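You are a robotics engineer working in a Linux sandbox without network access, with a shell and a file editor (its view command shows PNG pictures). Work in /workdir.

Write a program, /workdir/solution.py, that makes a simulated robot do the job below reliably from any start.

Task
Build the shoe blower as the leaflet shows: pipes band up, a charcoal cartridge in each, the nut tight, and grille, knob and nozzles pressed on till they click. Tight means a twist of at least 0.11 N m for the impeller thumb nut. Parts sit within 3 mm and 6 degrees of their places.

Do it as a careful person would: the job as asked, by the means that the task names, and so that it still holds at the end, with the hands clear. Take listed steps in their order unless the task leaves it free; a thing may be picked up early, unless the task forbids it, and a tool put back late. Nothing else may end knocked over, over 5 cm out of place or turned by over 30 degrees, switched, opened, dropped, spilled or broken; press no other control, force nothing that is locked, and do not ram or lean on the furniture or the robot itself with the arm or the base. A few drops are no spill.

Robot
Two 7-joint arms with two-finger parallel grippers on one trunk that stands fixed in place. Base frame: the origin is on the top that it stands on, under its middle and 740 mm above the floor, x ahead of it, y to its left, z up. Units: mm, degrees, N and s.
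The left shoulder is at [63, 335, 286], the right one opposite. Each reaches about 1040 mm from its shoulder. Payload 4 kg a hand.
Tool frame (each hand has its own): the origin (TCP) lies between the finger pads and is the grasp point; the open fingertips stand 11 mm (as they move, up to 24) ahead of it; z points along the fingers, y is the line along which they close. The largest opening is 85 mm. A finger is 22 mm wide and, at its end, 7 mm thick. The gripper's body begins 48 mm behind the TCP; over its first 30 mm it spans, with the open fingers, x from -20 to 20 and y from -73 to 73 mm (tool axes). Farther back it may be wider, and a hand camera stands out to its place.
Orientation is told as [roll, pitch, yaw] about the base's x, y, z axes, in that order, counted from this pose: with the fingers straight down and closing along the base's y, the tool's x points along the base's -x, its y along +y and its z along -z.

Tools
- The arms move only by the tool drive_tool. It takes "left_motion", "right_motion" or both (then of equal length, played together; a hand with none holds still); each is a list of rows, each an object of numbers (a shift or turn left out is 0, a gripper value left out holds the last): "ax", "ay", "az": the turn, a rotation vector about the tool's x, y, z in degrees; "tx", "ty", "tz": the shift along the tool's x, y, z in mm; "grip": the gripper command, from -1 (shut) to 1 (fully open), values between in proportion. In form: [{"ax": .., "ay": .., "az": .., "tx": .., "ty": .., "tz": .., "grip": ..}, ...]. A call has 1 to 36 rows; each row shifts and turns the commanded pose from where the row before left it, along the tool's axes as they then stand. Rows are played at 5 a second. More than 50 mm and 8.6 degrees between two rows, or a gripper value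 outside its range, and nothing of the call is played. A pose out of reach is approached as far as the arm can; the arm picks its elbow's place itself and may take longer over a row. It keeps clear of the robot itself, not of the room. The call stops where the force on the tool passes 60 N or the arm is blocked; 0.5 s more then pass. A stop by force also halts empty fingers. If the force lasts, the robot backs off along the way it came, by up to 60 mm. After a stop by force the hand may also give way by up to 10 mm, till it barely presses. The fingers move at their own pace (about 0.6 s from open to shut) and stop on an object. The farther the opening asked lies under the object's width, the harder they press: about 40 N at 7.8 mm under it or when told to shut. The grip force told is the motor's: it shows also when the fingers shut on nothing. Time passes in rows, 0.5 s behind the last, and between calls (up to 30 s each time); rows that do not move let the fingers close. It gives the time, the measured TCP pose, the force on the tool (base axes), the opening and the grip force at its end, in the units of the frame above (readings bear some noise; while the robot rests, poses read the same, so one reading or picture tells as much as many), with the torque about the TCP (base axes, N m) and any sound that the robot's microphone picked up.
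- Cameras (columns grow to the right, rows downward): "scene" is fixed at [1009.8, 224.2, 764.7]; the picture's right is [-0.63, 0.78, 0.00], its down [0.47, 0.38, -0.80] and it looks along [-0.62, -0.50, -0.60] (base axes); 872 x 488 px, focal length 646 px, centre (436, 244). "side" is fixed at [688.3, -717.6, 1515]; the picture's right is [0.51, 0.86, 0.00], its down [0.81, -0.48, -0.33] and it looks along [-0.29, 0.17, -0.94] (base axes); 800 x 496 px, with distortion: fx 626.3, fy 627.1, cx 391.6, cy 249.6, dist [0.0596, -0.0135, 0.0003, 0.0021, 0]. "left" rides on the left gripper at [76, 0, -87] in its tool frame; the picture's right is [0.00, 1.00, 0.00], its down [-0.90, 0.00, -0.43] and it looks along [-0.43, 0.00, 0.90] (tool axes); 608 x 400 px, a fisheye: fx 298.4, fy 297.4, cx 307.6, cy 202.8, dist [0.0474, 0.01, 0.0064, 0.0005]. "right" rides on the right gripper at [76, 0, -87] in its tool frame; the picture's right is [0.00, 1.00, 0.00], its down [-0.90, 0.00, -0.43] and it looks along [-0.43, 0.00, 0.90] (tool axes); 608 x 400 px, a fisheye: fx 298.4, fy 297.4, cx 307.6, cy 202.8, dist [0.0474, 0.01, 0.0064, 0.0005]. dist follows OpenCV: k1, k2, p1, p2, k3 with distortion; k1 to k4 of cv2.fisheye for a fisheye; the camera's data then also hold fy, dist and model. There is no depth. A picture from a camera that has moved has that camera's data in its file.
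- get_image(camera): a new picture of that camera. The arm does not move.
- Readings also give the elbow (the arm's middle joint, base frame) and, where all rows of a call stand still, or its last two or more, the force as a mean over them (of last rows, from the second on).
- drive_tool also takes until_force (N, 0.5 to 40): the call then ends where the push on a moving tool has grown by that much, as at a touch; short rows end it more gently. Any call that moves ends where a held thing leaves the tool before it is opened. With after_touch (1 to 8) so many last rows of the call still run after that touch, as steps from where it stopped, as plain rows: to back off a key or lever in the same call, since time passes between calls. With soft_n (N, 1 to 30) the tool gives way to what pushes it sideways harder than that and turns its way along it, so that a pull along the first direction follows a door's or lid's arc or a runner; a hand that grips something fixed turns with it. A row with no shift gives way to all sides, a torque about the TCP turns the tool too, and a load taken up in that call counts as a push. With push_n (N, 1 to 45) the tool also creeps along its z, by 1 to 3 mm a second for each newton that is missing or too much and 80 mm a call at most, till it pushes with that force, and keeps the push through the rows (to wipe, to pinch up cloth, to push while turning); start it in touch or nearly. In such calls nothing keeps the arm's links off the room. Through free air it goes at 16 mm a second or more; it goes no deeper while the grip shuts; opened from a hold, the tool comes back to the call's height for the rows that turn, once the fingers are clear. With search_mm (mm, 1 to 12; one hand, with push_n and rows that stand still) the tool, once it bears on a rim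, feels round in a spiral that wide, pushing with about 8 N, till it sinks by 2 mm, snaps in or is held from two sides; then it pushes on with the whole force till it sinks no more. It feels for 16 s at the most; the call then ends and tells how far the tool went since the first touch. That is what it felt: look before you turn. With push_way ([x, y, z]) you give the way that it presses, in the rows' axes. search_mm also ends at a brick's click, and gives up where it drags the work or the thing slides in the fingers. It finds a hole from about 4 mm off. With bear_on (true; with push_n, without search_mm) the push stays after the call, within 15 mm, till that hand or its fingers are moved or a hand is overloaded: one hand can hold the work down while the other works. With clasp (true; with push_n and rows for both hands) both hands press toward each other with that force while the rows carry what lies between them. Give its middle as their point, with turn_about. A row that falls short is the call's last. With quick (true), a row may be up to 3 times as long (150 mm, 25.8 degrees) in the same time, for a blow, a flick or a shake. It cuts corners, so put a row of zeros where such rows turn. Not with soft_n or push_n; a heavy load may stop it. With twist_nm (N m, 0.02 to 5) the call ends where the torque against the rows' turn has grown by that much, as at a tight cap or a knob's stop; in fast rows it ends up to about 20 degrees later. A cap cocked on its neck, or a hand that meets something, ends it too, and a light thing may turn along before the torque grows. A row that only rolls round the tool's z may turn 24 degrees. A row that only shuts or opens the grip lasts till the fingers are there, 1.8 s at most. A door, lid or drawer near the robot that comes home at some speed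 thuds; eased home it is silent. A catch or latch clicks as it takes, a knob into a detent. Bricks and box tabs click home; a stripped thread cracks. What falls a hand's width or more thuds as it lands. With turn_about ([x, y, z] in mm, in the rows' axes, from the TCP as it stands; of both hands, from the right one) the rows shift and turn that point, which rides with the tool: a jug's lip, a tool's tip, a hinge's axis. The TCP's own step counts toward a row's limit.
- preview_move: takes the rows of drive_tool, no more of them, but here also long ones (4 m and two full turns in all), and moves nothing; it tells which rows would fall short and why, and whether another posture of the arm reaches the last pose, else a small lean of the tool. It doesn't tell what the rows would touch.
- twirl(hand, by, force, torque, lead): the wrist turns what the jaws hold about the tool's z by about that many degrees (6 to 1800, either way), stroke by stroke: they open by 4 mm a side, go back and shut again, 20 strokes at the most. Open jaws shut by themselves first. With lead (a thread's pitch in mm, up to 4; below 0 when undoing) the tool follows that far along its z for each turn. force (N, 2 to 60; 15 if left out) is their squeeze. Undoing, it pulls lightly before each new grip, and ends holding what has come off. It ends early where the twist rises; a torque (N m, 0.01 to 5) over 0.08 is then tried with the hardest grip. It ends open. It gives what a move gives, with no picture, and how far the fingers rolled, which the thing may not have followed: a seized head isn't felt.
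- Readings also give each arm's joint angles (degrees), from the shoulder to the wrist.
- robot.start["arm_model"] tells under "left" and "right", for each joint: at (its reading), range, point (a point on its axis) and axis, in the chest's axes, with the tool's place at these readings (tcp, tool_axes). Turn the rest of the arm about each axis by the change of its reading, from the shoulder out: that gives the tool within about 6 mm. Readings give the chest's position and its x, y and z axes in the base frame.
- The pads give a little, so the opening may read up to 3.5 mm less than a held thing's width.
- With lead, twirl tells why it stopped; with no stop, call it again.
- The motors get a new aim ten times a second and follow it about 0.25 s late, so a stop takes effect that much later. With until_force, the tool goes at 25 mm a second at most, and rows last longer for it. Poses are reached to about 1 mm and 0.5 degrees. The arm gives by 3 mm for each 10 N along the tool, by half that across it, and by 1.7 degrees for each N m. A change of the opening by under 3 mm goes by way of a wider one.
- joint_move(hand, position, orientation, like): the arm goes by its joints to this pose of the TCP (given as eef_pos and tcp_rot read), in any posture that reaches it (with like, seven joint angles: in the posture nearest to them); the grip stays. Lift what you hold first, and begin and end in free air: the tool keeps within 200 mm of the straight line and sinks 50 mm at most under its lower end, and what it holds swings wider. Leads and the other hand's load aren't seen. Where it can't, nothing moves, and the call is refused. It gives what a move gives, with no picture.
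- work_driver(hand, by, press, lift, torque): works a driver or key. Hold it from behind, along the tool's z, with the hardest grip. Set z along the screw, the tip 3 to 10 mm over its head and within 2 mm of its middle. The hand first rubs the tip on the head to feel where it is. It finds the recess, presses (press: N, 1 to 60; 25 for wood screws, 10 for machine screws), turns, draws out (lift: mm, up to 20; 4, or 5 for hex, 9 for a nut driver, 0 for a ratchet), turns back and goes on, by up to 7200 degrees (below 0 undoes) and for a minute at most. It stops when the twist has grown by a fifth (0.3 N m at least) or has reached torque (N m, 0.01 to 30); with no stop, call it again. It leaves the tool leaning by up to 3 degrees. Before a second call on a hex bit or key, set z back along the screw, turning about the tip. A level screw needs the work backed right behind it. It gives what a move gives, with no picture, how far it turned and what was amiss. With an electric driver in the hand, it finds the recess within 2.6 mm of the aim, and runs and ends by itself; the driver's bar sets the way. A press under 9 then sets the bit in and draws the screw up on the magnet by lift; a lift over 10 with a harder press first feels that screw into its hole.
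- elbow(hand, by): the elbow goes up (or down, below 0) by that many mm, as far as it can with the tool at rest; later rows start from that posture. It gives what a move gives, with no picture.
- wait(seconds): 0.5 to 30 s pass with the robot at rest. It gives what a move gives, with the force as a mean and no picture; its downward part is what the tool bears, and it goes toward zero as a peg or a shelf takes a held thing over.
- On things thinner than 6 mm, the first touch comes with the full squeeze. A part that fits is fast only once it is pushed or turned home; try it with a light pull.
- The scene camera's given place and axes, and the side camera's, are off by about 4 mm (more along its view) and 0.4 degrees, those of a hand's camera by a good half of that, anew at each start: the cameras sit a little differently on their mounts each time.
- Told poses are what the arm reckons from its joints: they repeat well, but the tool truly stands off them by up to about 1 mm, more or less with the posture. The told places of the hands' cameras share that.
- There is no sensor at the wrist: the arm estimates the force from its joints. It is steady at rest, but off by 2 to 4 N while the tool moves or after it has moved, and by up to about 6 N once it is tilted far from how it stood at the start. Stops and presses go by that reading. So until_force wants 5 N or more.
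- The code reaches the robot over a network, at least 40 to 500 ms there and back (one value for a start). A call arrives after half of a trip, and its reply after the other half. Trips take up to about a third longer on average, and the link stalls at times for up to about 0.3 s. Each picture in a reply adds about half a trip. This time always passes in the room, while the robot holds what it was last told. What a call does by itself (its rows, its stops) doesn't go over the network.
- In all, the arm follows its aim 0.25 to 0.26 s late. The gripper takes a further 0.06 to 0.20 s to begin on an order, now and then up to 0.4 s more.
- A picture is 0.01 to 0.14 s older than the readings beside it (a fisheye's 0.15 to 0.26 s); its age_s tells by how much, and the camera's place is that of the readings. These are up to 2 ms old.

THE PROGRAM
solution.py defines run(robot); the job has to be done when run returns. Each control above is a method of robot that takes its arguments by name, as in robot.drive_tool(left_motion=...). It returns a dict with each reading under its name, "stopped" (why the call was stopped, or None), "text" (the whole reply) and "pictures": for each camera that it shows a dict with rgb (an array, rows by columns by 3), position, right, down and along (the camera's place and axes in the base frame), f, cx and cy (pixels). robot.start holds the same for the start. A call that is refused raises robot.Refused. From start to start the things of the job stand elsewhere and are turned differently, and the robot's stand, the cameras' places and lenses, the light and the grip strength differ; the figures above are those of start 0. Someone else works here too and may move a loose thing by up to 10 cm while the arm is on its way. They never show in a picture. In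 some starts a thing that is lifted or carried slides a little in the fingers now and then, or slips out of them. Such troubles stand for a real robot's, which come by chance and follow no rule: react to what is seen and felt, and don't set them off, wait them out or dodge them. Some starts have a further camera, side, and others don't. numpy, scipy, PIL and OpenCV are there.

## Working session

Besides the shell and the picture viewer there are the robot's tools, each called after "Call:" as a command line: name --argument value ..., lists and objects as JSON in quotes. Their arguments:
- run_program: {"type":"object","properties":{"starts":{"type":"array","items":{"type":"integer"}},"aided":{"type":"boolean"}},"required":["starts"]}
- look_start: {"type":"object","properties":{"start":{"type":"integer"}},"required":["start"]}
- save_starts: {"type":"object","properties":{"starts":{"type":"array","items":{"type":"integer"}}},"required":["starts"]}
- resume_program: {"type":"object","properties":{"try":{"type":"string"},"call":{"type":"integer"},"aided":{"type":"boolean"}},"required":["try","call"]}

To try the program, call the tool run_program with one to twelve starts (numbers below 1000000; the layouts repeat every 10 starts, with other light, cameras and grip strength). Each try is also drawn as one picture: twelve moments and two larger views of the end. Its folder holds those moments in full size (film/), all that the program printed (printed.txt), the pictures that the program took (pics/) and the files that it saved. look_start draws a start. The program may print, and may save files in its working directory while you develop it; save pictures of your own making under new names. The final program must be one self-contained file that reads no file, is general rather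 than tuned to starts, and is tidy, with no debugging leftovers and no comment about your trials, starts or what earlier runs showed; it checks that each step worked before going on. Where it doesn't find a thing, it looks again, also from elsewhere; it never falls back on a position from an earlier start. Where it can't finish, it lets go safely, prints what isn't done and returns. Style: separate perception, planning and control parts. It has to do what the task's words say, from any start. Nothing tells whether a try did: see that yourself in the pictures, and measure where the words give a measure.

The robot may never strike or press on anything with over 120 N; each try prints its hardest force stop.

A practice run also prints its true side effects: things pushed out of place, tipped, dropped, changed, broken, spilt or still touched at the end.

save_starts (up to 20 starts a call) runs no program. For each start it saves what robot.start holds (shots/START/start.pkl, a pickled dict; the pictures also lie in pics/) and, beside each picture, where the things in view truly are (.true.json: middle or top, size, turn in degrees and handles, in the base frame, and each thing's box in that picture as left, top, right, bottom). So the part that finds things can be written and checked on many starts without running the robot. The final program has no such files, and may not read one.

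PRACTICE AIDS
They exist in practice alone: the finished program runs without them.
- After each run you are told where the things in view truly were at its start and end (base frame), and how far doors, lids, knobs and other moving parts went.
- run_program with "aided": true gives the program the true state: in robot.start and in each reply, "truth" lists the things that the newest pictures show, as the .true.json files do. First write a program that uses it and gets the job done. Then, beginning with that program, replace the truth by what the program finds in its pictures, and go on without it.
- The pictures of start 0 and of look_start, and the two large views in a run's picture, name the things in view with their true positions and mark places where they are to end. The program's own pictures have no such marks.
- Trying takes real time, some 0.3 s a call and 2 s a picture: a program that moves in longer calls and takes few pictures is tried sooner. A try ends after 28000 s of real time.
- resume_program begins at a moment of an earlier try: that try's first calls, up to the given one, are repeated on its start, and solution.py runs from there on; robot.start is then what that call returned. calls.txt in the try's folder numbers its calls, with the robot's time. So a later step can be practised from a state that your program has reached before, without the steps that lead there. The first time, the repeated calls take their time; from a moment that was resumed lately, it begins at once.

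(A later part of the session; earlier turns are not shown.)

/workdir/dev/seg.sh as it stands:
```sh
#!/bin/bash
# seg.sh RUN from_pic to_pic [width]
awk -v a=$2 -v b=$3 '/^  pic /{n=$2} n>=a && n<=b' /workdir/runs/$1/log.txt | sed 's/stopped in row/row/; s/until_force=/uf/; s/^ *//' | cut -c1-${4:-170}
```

```bash
cd /workdir; cat src/30_planning.py src/40_control.py
```

```text
# ----------------------------------------------------------------- Planning

UPPER_ARM, FOREARM = 420.9, 314.4
WRIST_BEHIND = 309.5             # from the TCP back to the wrist
WRIST_SPAN = (252.0, 722.0)      # how near to the shoulder and how far from it the wrist gets
POLE = [(0, 0, 75, 0, 120), (0, 0, 35, 0, 1000)]
LEANS = (0, 8, -8, 16, -16, 24, -24)
STEEPEST = (-62, 28)             # how far the hand can lean either way with its fingertips at the table
OPEN = 85.0

# Where the hand looks at the table from: distance and bearing from the shoulder, and height.
LOOKOUTS = [(400, 0, 330), (400, -55, 330), (400, 50, 330), (260, 50, 330), (550, 25, 300), (550, -25, 300),
            (260, -45, 330), (420, 72, 330), (560, 55, 300), (560, -60, 300), (640, 0, 270)]


@dataclass(frozen=True)
class Pose:
    """A pose of the TCP in which the fingers close along a level line."""
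    at: np.ndarray
    heading: float       # bearing of the camera's side, counted on through full turns
    lean: float = 0.0    # of the wrist toward the camera's side

    @property
    def axes(self):
        return turn("z", self.heading) @ np.diag([1.0, -1.0, -1.0]) @ turn("y", -self.lean)

    @property
    def wrist(self):
        return self.at - WRIST_BEHIND * self.axes[:, 2]

    def shifted(self, by):
        return replace(self, at=self.at + by)

    def raised(self, z):
        return self if self.at[2] >= z else replace(self, at=point(self.at, z))

    def eased(self):
        """The pose with no more lean than suits a swing over the table."""
        return self if abs(self.lean) <= 30 else replace(self, lean=np.sign(self.lean) * 20)


@dataclass(frozen=True)
class Reach:
    """Where an arm gets to from its shoulder."""
    shoulder: np.ndarray

    def outward(self, at):
        return bearing(at - self.shoulder)

    def pose(self, distance, outward, z, roll=0.0):
        return Pose(point(self.shoulder + distance * toward(outward), z), outward + roll)

    def serves(self, at):
        """Whether the hand can work at this place on the table, clear of the trunk and the other arm."""
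        return 90 < gap(at, self.shoulder) < 740 and -130 < self.outward(at) < 94

    def allows(self, pose):
        return WRIST_SPAN[0] < np.linalg.norm(pose.wrist - self.shoulder) < WRIST_SPAN[1]

    def suits(self, pose):
        """Whether the arm takes a steeply leaning pose with its elbow up and its joints well off their ends."""
        line = pose.wrist - self.shoulder
        span = np.linalg.norm(line)
        if not WRIST_SPAN[0] + 20 < span < WRIST_SPAN[1] - 10:
            return False
        pitch = np.arccos(line[2] / span) + np.arccos((FOREARM ** 2 + span ** 2 - UPPER_ARM ** 2) / (2 * FOREARM * span))
        forearm = turn("z", bearing(line)) @ turn("y", np.degrees(pitch))
        twist, bend, roll = Rotation.from_matrix(forearm.T @ pose.axes * (-1, -1, 1)).as_euler("ZYZ", degrees=True)
        return abs(twist) < 90 and 15 < bend < 108 and abs(roll) < 162

    def lifted(self, pose):
        """The pose, raised as far as it takes to keep the wrist off the shoulder."""
        poses = (pose.shifted(rise * UP) for rise in range(0, 200, 10))
        return next(filter(self.allows, poses), pose)

    def way(self, start, goal, swing=False):
        """Poses from start to goal, a row apart: straight, or in a swing round the shoulder."""
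        def spread(pose):
            xy = (gap(pose.at, self.shoulder), self.outward(pose.at)) if swing else pose.at[:2]
            return np.array([*xy, pose.at[2], pose.heading, pose.lean])

        def gather(a, b, z, heading, lean):
            return Pose(self.pose(a, b, z).at if swing else np.array([a, b, z]), heading, lean)

        first, last = spread(start), spread(goal)
        moved = (last - first)[:3] * (1, np.radians(max(first[0], last[0])) if swing else 1, 1)
        count = max(np.linalg.norm(moved) / 35, np.linalg.norm((last - first)[3:]) / 7.5, 1)
        return [gather(*values) for values in np.linspace(first, last, int(np.ceil(count)) + 1)[1:]]

    def route(self, start, goal, height):
        """Poses from start to goal by way of this height."""
        up, over = start.raised(height), goal.raised(height)
        stops = (start, up, up.eased(), over.eased(), over, goal)
        return [pose for leg, (here, there) in enumerate(zip(stops, stops[1:])) if here is not there
                for pose in self.way(here, there, swing=leg == 2)]


@cache
def hand_points(opening):
    """Points all over the gripper, its camera and the wrist, in the tool frame."""
    boxes = [((40, 100), (-25, 25), (-120, -70)), ((0, 82), (-48, 48), (-200, -140))]
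    boxes += [((-42, 42), (-42, 42), (z - 70, z)) for z in range(-78, -300, -70)]
    shapes = gripper_shapes(opening) + [np.array(list(product(*box))) for box in boxes]
    lines = [np.linspace(a, b, 5) for corners in shapes for a, b in combinations(corners, 2)]
    return np.unique(np.vstack(lines).round(1), axis=0)


def clearance(points, columns, base):
    """The least distance from the points to the columns and to the base."""
    x, y, radius, _, top = np.array(columns, float).T
    beside = np.hypot(points[:, :1] - x, points[:, 1:2] - y) - radius
    return min(outside(beside, points[:, 2:] - top).min(), base.distance(points).min())


def grasp_pose(kind, foot, heading, lean):
    """The pose in which the fingers hold an upright part that has its foot here."""
    angle = np.radians(lean)
    drop = tip_ahead(kind.width) * np.cos(angle) + 11 * abs(np.sin(angle))
    waist = (kind.tips + min(kind.shoulder, kind.tips + 36)) / 2
    z = kind.tips + drop
    return Pose(foot + z * UP + (z - waist) * np.tan(angle) * toward(heading), heading, lean)


def loose_opening(kind):
    """The opening with which the fingers pass a part on both sides."""
    return 2 * kind.radius + 14


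def travel_height(bench, kind=None):
    """The height of the TCP at which the hand, with a part of this kind in it, clears everything."""
    return bench.tallest + 50 + (kind.tips if kind else 0)


def room_merit(room):
    return min(room, 12) + 3 * min(room - 4, 0)


def best_pose(reach, bench, kind, foot, lean):
    """The best pose with this lean to hold a part that has its foot here, after its merit."""
    others = [column for column in bench.columns if gap(column, foot) > 5] + POLE
    points, rated = hand_points(loose_opening(kind)), [(-np.inf, None)]
    for roll in range(-150, 151, 10):
        pose = grasp_pose(kind, foot, reach.outward(foot) + roll, lean)
        if reach.allows(pose) and reach.allows(pose.raised(travel_height(bench, kind))):
            room = clearance(pose.at + points @ pose.axes.T, others, bench.base)
            rated.append((room_merit(room) - abs(roll) / 40 - abs(lean) / 8, pose))
    return max(rated, key=itemgetter(0))


def plan_grasp(reach, bench, parts, spot):
    """Chooses one of these parts, and a grasp with whose lean it can also be brought to its spot on the base."""
    kind, rated = parts[0].kind, []
    for lean in LEANS:
        placing, _ = best_pose(reach, bench, kind, bench.base.place(spot, kind.seat), lean)
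        for part in parts:
            picking, pose = best_pose(reach, bench, kind, part.at, lean)
            rated.append((picking + placing + 5 * min(part.score, 1), part, pose))
    merit, part, pose = max(rated, key=itemgetter(0))
    if merit == -np.inf:
        raise Trouble(f"the {kind.name} or its place is out of reach")
    return part, pose


def carrying_pose(hold, now, foot, heading):
    """The pose that stands the held part upright with its foot here, given the pose of its last picture."""
    pose = Pose(foot, heading, now.lean - hold.tilt)
    return pose.shifted(pose.axes @ now.axes.T @ (now.at - hold.foot))


def plan_stroke(reach, foot):
    """The poses of one clockwise stroke round the nut; near the shoulder the wrist has to lean outward."""
    for lean, arc in product((0, 8, 16, 24), (90, 60, 37.5)):
        rolls = np.arange(arc, -arc - 1, -7.5)
        poses = [grasp_pose(NUT, foot, reach.outward(foot) + roll, lean) for roll in rolls]
        if all(map(reach.allows, poses)):
            return poses
    raise Trouble("the nut is out of reach")


class Aim:
    """Where a mouth is likeliest to be, given the places at which a part did not go in."""

    def __init__(self, guess):
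        steps = np.arange(-3.5, 3.6, 0.1)
        self.places = point(guess, 0) + list(product(steps, steps, [0]))
        self.odds = self._near(guess, 0.85)

    def _near(self, at, spread):
        return np.exp(-((self.places - point(at, 0)) ** 2).sum(1) / (2 * spread ** 2))

    def missed(self, at):
        self.odds *= 1 - 0.75 * self._near(at, 0.65)

    @property
    def best(self):
        return self.places[self.odds.argmax()]


@dataclass(frozen=True)
class Grip:
    """How the fingers hold a fallen part. Leaning the hand tilts the part by as much."""
    inside: np.ndarray   # its middle in the tool frame
    lean: float
    tilt: float          # of its top toward the camera's side

    def turned(self, by):
        return replace(self, lean=self.lean + by, tilt=self.tilt + by)

    def pose(self, middle, heading):
        pose = Pose(middle, heading, self.lean)
        return pose.shifted(-pose.axes @ self.inside)


@cache
def plan_grip(kind, tilt, lean, by, offset=0):
    """The best grip to take a part up, turn it by so much and set it down, after its merit.

    It is held near its middle, or by an offset nearer to its top.
    """
    middles = np.array(list(product(np.arange(-60.0, 60), [0], np.arange(-30.0, 80))))
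    tip, axis = tip_ahead(kind.width), turn("y", lean - tilt) @ -UP
    wall = middles[:, None] + np.outer(np.arange(1, kind.shoulder) - kind.height / 2, axis)
    on_pads = np.minimum(11 - abs(wall[..., 0]), 17 - abs(wall[..., 2] - tip + 17))
    astray = np.linalg.norm(middles + offset * axis - (tip - 10) * UP, axis=1)
    merits = np.minimum(ramp(on_pads, 0, 5).sum(1), 16) / 2 - astray / 15 - abs(offset) / 15
    fits = (on_pads.max(1) > 2) & (middles[:, 2] - kind.rest(180 - tilt + lean) > -40)
    least = min(2.5, kind.size / 12)
    for turned, spare in ((0, kind.tips if abs(tilt) < 20 else least), (by, least)):
        up = turn("y", lean + turned) @ -UP
        fits &= middles @ up - kind.rest(tilt + turned) + spare < (hand_points(kind.width) @ up).min()
    merits = np.where(fits, merits, -np.inf)
    return merits.max(), Grip(middles[merits.argmax()], lean, tilt)


def plan_turns(kind, grip):
    """The grips in which a part is set down, and then taken and set down again for each quarter turn it needs."""
    grips = [grip]
    while grips[-1].tilt:
        tilt = grips[-1].tilt
        by = -90 * np.sign(tilt)
        merit, anew = plan_grip(kind, tilt, STEEPEST[int(tilt > 0)], by)
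        if merit == -np.inf:
            break
        grips += [anew, anew.turned(by)]
    return grips


def rate_pose(reach, bench, kind, pose):
    """The merit of a pose at a fallen part, by the room that the hand has there."""
    if not (reach.suits(pose) and reach.suits(pose.raised(travel_height(bench, kind)))):
        return -np.inf
    points = pose.at + hand_points(loose_opening(kind)) @ pose.axes.T
    room = clearance(points, bench.columns + POLE, bench.base)
    return room_merit(room) - 15 * bench.space.doubt(points) - abs(pose.heading - reach.outward(pose.at)) / 40


def plan_lifts(reach, bench, stray):
    """Ways to take a fallen part up, the best first: the grasp, and the grip with which it is set down."""
    kind, rated = stray.kind, []
    offsets = range(-44, 45, 22) if kind is PIPE and 45 < stray.tilt < 135 else [0]
    for heading in reach.outward(stray.middle) + np.arange(-140, 141, 7):
        along, across, up = stray.axis @ turn("z", heading)
        if abs(across) > 0.2:
            continue
        tilt = 2 * round(bearing((up, along)) / 2)
        for goal, lean, offset in product(range(-180, 181, 90), range(STEEPEST[0], STEEPEST[1] + 1, 15), offsets):
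            by = wrap(goal - tilt)
            if STEEPEST[0] - 5 <= lean + by <= STEEPEST[1] + 5:
                merit, grip = plan_grip(kind, tilt, lean, by, offset)
                grasp, grip = grip.pose(stray.middle, heading), replace(grip.turned(by), tilt=goal)
                merit -= 15 * abs(across) + (abs(goal) + abs(lean) + 3 * abs(plan_turns(kind, grip)[-1].tilt)) / 30
                rated.append((merit + rate_pose(reach, bench, kind, grasp), (grasp, grip)))
    return ranked(entry for entry in rated if entry[0] > -45)


def plan_standing(reach, bench, kind, grip):
    """Ways to stand a held part up on the table, the best first.

    Each is a place and the poses in which the hand sets it down there and, a quarter turn at a time,
    takes it anew and sets it down again. Every place lies midway between two things on the table.
    """
    grips, rated = plan_turns(kind, grip), []
    things = np.array([column[:2] for column in bench.columns + POLE + [part.column for part in bench.taken]])
    for xy in 30 * np.unique(np.rint((things[:, None] + things) / 60).reshape(-1, 2), axis=0):
        around = point(xy, 10) + (kind.size + 15) * circle(12)
        room = clearance(point(xy, 0)[None], bench.columns + POLE, bench.base) - kind.size
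        if room < 15 or not 220 < gap(xy, reach.shoulder) < 540:
            continue
        for heading in reach.outward(point(xy, 0)) + np.arange(-120, 121, 20):
            poses = [each.pose(point(xy, kind.rest(each.tilt)), heading) for each in grips]
            merit = min(rate_pose(reach, bench, kind, pose) for pose in poses[:3])
            rated.append((merit + min(room, 60) / 10 - 10 * bench.space.doubt(around), (xy, poses)))
    return ranked(entry for entry in rated if entry[0] > 0)


# ------------------------------------------------------------------ Control

class Dropped(Trouble):
    """The part has left the fingers."""


class Stuck(Trouble):
    """The arm does not get on from its posture."""


def rows_through(start, poses):
    """The rows that take the tool from start through these poses."""
    rows = []
    for here, there in zip([start] + poses, poses):
        turned = Rotation.from_matrix(here.axes.T @ there.axes).as_rotvec(degrees=True)
        values = map(float, [*(there.at - here.at) @ here.axes, *turned])
        rows.append(dict(zip(("tx", "ty", "tz", "ax", "ay", "az"), values)))
    return rows


class Arm:
    """One arm with its gripper. Every move starts from the measured pose."""

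    def __init__(self, robot, side):
        self.robot, self.side, self.reading = robot, side, robot.start
        first, second = robot.start["arm_model"][side]["point"][:2]
        shoulder = point(first, second[2]) @ np.array(robot.start["chest axes"])
        self.reach = Reach(robot.start["chest position"] + shoulder)
        self.clicked = False

    def read(self, name):
        return self.reading[f"{self.side}_{name}"]

    @property
    def at(self):
        return np.array(self.read("eef_pos"), float)

    @property
    def axes(self):
        return turn("xyz", self.read("tcp_rot")) @ np.diag([-1.0, 1.0, -1.0])

    @property
    def pose(self):
        joints = self.read("joint angles")
        wound = self.reach.outward(self.at) + (joints[4] + joints[6]) * (1 if self.side == "right" else -1)
        heading = wound + wrap(bearing(self.axes[:, 0]) - wound)
        return Pose(self.at, heading, -np.degrees(np.arcsin(self.axes[2, 0])))

    def order(self, control, **arguments):
        try:
            self.reading = control(**arguments)
        except self.robot.Refused as refusal:
            raise Stuck(f"the robot refused: {refusal}") from refusal
        self.clicked |= "snap" in str(self.reading.get("heard"))

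    def play(self, rows, **limit):
        """Plays these rows; tells whether the given limit of force ended them."""
        self.order(self.robot.drive_tool, **{f"{self.side}_motion": rows}, **limit)
        stopped = self.reading["stopped"]
        if stopped and "left the tool" in stopped:
            raise Dropped("it slipped out of the fingers")
        if "out of reach" in self.reading["text"]:
            raise Stuck("the arm fell short of its pose")
        if stopped and not (limit and "asked" in stopped):
            raise Trouble(f"the arm was {stopped}")
        return bool(stopped)

    def reaches(self, poses):
        """Whether the arm would get through these poses."""
        rows = rows_through(self, poses[::-(len(poses) // 36 + 1)][::-1])
        with suppress(self.robot.Refused):
            return "every row is in reach" in self.robot.preview_move(**{f"{self.side}_motion": rows})["text"]
        return False

    def follow(self, poses, opening=None, start=None):
        """Goes through these poses and comes to rest. A hand under load is told the pose that it was sent to."""
        poses, batch = poses + poses[-1:], []
        rows = rows_through(start or self, poses)
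        if opening is not None:
            rows[0]["grip"] = opening / 42.5 - 1
        for row, pose in zip(rows, poses):
            batch.append(row)
            if row is rows[-1] or len(batch) >= (36 if pose is pose.eased() else 3):
                self.play(batch)
                batch = []
                if start is None:
                    self.keep_elbow_up()

    def keep_elbow_up(self):
        """Raises the elbow if it has swung aside, as it does when the hand leans steeply."""
        aside = toward(self.reach.outward(self.pose.wrist) + 90)
        if abs((self.read("elbow") - self.reach.shoulder) @ aside) > 75:
            self.order(self.robot.elbow, hand=self.side, by=200)

    def move(self, goal, opening=None):
        self.follow(self.reach.way(self.pose, goal), opening)

    def travel(self, goal, height, opening=None):
        self.follow(self.reach.route(self.pose, goal, height), opening)

    def shift(self, by, step=10.0, force=None):
        """Shifts the tool without turning it. With a force, tells whether a touch ended the move."""
        count = int(np.clip(np.ceil(np.linalg.norm(by) / step), 1, 35))
        rows = [dict(zip(("tx", "ty", "tz"), map(float, by @ self.axes / count)))] * count
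        return self.play(rows + [{}], **({"until_force": force} if force else {}))

    def grip(self, opening):
        self.play([{"grip": opening / 42.5 - 1}])

    def clasp(self, opening):
        """Closes the fingers toward this opening and waits until they stand still."""
        with suppress(Dropped):
            self.grip(opening)
        for _ in range(5):
            before = self.read("opening")
            self.order(self.robot.wait, seconds=0.8)
            if abs(before - self.read("opening")) < 0.6:
                break

    def twist(self, torque):
        """Gives what is between the fingers a short clockwise turn; tells whether it held against this torque."""
        self.order(self.robot.twirl, hand=self.side, by=24, torque=torque)
        return "torque asked" in (self.reading["stopped"] or "")

    def holds(self, opening):
        """Whether the fingers still press on something of this width."""
        return self.read("opening") > opening - 4 and self.read("grasp_force") > 1.5

    def reset(self, pose):
        """Goes by the joints to this pose, in a posture like the one that the arm began in."""
        angles = Rotation.from_matrix(pose.axes @ np.diag([-1.0, 1.0, -1.0])).as_euler("xyz", degrees=True)
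        like = [*self.robot.start[f"{self.side}_joint angles"][:6], 0.0]
        self.order(self.robot.joint_move, hand=self.side, position=pose.at.tolist(), orientation=angles.tolist(),
                   like=like)
```

```bash
cd /workdir; dev/seg.sh 026_start83 44 48 200 | head -60; echo; dev/seg.sh 026_start89 18 26 200 | head -70
```

```text
pic 44 call 188
note pip(127,5)1.2 pip(152,-55)1.0 pip(177,-115)2.0 car(357,-59)2.0 car(350,-112)1.7 noz(295,-82)2.0 pip(103,65)2.0 noz(446,-192)2.0 noz(333,15)2.0 car(498,-96)2.0 | lacks ['car-1']
MOUNT_PART pipe (-39.0, 47.8)
FETCH pipe (-39.0, 47.8)
RETRIEVE
FIND_LOST
GUESSES
t351 11rows -> [153.  -54.7 286.3] h16 l0.2 F[1.2, -0.8, 0.2] Tz0.02 op85.2/0.1 [ 15   1 -56 109   1  69 -55]  
pic 45 call 190
t355 16rows -> [151.9 -54.6 286.1] h127 l0.3 F[0.2, -0.6, -0.3] Tz0.1 op85.2/0.0 [ 12   1 -59 109   2  69  53]  
pic 46 call 192
measured stray pipe[152. -55.  74.] t180 b-180 f8.7 | guess [152. -55.  75.] <pipe [151.0, -54.0] z10.0 t0>
note pip(152,-55)1.0 | lacks ['car-1']
note pip(152,-54)2.0 | lacks ['car-1']
STAND_UP stray pipe[152. -55.  74.] t180 b-180 f8.7
FIRST_IN_REACH [119] 
preview True pose[151. -56. 100.]h79l-2 roll 7
t364 12rows -> [150.8 -56.3 149.5] h78 l-1.9 F[-2.1, -0.1, 0.7] Tz0.0 op45.9/0.0 [ 26  18 -54 128  22  41 -17]  
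FIRST_IN_REACH [18] 
preview True pose[ 478. -516.   28.]h-103l28 roll -79
SEIZE pipe pose[151. -56. 100.]h79l-2
t369 12rows uf9.0 -> [151.7 -55.7  99.1] h78 l-1.9 F[-0.3, -1.7, -0.4] Tz-0.03 op45.9/0.0 [ 41  22 -36 132  27  29 -21]  
t370 1rows -> [151.8 -55.7  99.1] h78 l-1.9 F[-0.2, -1.1, -0.5] Tz-0.05 op38.1/30.5 [ 41  22 -36 132  27  29 -21]  
clasped op38.1/30.5
!! TROUBLE Trouble the fingers missed the pipe
BACK_OUT
t373 1rows -> [151.8 -55.7  99.1] h78 l-1.9 F[-0.3, -1.3, -0.4] Tz-0.03 op48.0/0.1 [ 41  22 -36 132  27  29 -21]  
t374 4rows -> [152.  -55.7 129. ] h79 l-2.0 F[0.0, -1.9, 0.4] Tz-0.05 op48.0/0.1 [ 36  18 -42 130  21  35 -15]  
MOUNT_PART pipe (-39.0, 47.8)
FETCH pipe (-39.0, 47.8)
RETRIEVE
FIND_LOST
GUESSES
t378 15rows -> [151.9 -54.7 285.8] h17 l0.3 F[-1.1, 0.0, 0.3] Tz0.08 op84.9/0.0 [ 22   1 -48 110   0  69 -54]  
pic 47 call 203
t383 17rows -> [152.2 -54.9 286.5] h127 l0.1 F[-1.7, -1.5, 0.5] Tz-0.02 op84.9/0.0 [ 20   1 -50 109   1  69  54]  
pic 48 call 205
measured stray pipe[152. -55.  74.] t180 b-180 f8.6 | guess [152. -55.  74.] <pipe [152.0, -54.0] z10.0 t0>
note pip(153,-55)1.0 | lacks ['car-1']
note pip(152,-55)1.8 | lacks ['car-1']
STAND_UP stray pipe[152. -55.  74.] t180 b-180 f8.6
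FIRST_IN_REACH [117] 
preview True pose[152. -56. 100.]h79l-2 roll 7
t391 12rows -> [151.6 -55.9 149. ] h78 l-2.0 F[-1.7, -0.9, -1.0] Tz0.03 op45.9/0.1 [ 31  16 -47 128  18  40 -13]  
FIRST_IN_REACH [18] 
preview True pose[ 478. -516.   28.]h-103l28 roll -79
SEIZE pipe pose[152. -56. 100.]h79l-2
t396 11rows uf9.0 -> [151.9 -55.2 100.8] h79 l-2.0 F[-1.9, -1.1, -1.1] Tz-0.02 op45.9/0.0 [ 50  20 -26 132  18  28 -12]  
t397 1rows -> [151.4 -54.3 100.7] h79 l-2.0 F[-1.8, -1.4, -0.9] Tz-0.03 op36.9/31.1 [ 50  20 -26 132  18  28 -12]  
clasped op36.9/31.1
!! TROUBLE Trouble the fingers missed the pipe
BACK_OUT
t400 1rows -> [151.4 -54.3 100.7] h79 l-2.0 F[-1.8, -1.3, -1.0] Tz-0.03 op46.8/0.1 [ 50  20 -26 132  18  28 -12]  
t402 4rows -> [151.5 -54.8 130.8] h79 l-2.1 F[-0.7, -0.9, -1.7] Tz-0.03 op46.8/0.1 [ 46  15 -29 130  13  34  -7]  
MOUNT_PART pipe (-39.0, 47.8)
FETCH pipe (-39.0, 47.8)
RETRIEVE
FIND_LOST
GUESSES
t406 15rows -> [152.7 -55.9 285.1] h16 l0.1 F[-1.8, -0.3, -0.4] Tz0.12 op84.9/0.1 [ 36   0 -33 110   0  69 -54]  

pic 18 call 42
note nut(494,-606)1.0 | lacks []
MOUNT_PART nut (-45.0, -38.0)
FETCH nut (-45.0, -38.0)
RETRIEVE
FIND_LOST
GUESSES
t81 13rows -> [ 494.2 -606.3  191.3] h-87 l-0.2 F[0.6, -1.7, 1.2] Tz-0.07 op85.3/0.1 [-15  34  28  83 -17  65 -40]  
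pic 19 call 44
t85 18rows -> [ 494.  -606.1  188.8] h23 l0.2 F[-1.5, -0.9, 1.6] Tz-0.07 op85.3/0.1 [-31  33   0  82   0  64  55]  
pic 20 call 46
measured stray nut[ 494. -606.    6.] t180 b-180 f0.0 | guess [ 494. -606.    6.] <nut [494.0, -606.0] z0.0 t0>
note nut(495,-607)1.0 | lacks []
note nut(494,-606)2.0 | lacks []
STAND_UP stray nut[ 494. -606.    6.] t180 b-180 f0.0
FIRST_IN_REACH [484] 
preview True pose[ 494. -606.   26.]h-32l-2 roll 0
t92 14rows -> [ 493.7 -605.7   76.5] h-33 l-1.9 F[-0.4, -0.2, 2.7] Tz-0.13 op35.7/0.1 [-24  41  13  93 -13  45  11]  
FIRST_IN_REACH [12] 
preview True pose[ 476. -526.   28.]h-103l28 roll -78
SEIZE nut pose[ 494. -606.   26.]h-32l-2
t96 12rows uf9.0 -> [ 493.9 -605.6   25.4] h-33 l-1.9 F[-0.4, -2.0, 0.5] Tz-0.06 op35.7/0.1 [-25  46  11  94 -14  38  12]  
t98 1rows -> [ 494.5 -606.1   26.1] h-33 l-1.9 F[-0.9, -1.0, 0.1] Tz-0.07 op0.0/25.6 [-25  46  11  94 -14  38  12]  
clasped op0.0/25.9
!! TROUBLE Trouble the fingers missed the nut
BACK_OUT
t100 1rows -> [ 494.5 -606.1   26. ] h-33 l-1.9 F[-0.2, -1.5, 0.1] Tz-0.06 op9.9/0.1 [-25  46  11  94 -14  38  12]  
t101 4rows -> [ 494.2 -606.    56.5] h-33 l-2.0 F[-0.9, -0.7, 0.1] Tz-0.14 op9.9/0.0 [-24  43  12  93 -13  42  11]  
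MOUNT_PART nut (-45.0, -38.0)
FETCH nut (-45.0, -38.0)
RETRIEVE
FIND_LOST
GUESSES
t105 14rows -> [ 494.4 -605.9  189.5] h-88 l0.1 F[-0.8, -1.2, 1.4] Tz-0.07 op85.3/0.0 [-15  35  29  83 -18  66 -40]  
pic 21 call 56
t109 18rows -> [ 494.5 -605.1  190.1] h23 l0.5 F[-2.0, -3.1, 1.0] Tz-0.18 op85.3/0.1 [-31  33   1  82   0  64  55]  
pic 22 call 58
measured None | guess [ 494. -606.    6.] 
t113 10rows -> [ 494.  -607.1  269.5] h-33 l-0.2 F[0.2, -0.8, 0.0] Tz-0.19 op85.3/0.0 [-24  29  14  74  -7  76   6]  
pic 23 call 60
spotted spot_strays [ 481. -549.    6.]
t116 9rows -> [ 480.  -548.8  190. ] h-83 l0.1 F[-1.0, -2.4, 2.6] Tz-0.07 op85.3/0.0 [-11  29  25  91 -13  61 -42]  
pic 24 call 62
t120 18rows -> [ 480.5 -548.9  189.7] h28 l0.1 F[-0.7, -1.7, 1.6] Tz-0.14 op85.3/0.0 [-28  28   0  91   0  60  54]  
pic 25 call 64
measured stray nut[ 480. -549.    6.] t0 b0 f0.0 | guess [ 481. -549.    6.] <nut [480.0, -549.0] z0.0 t0>
note nut(480,-549)1.0 car(231,-647)0.1 | lacks ['car-1']
note nut(480,-549)2.0 gri(252,-579)1.7 | lacks []
PICK_UP nut@[ 480. -549.] (-45.0, -38.0)
plan nut@[ 480. -549.] pose[ 480. -549.   27.]h-28l0 roll 0
t127 15rows -> [ 480.6 -548.6   48.3] h-27 l-0.0 F[-1.2, -1.4, 1.4] Tz-0.15 op35.7/0.1 [-21  41   9 100 -10  39   9]  
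pic 26 call 66
part nut [ 479.55 -548.97    0.02] s0.62 v1.00 off [-0.61  0.1   0.02] <nut [480.0, -549.0] z0.0 t0>
t128 2rows -> [ 480.2 -549.8   48.7] h-28 l-0.1 F[-2.1, -1.4, 1.3] Tz-0.15 op35.7/0.0 [-21  41   9 100 -10  39   9]  
SEIZE nut pose[ 480. -549.   27.]h-28l0
t130 6rows uf9.0 -> [ 479.3 -548.2   26.5] h-28 l-0.1 F[-1.0, -1.1, 0.8] Tz-0.09 op35.7/0.1 [-21  43   9 101 -10  36   9]  
t131 1rows -> [ 479.3 -548.2   26.4] h-28 l-0.1 F[-1.1, -1.1, 0.8] Tz-0.08 op22.1/31.6 [-21  43   9 101 -10  36   9]  
clasped op22.1/31.5
```

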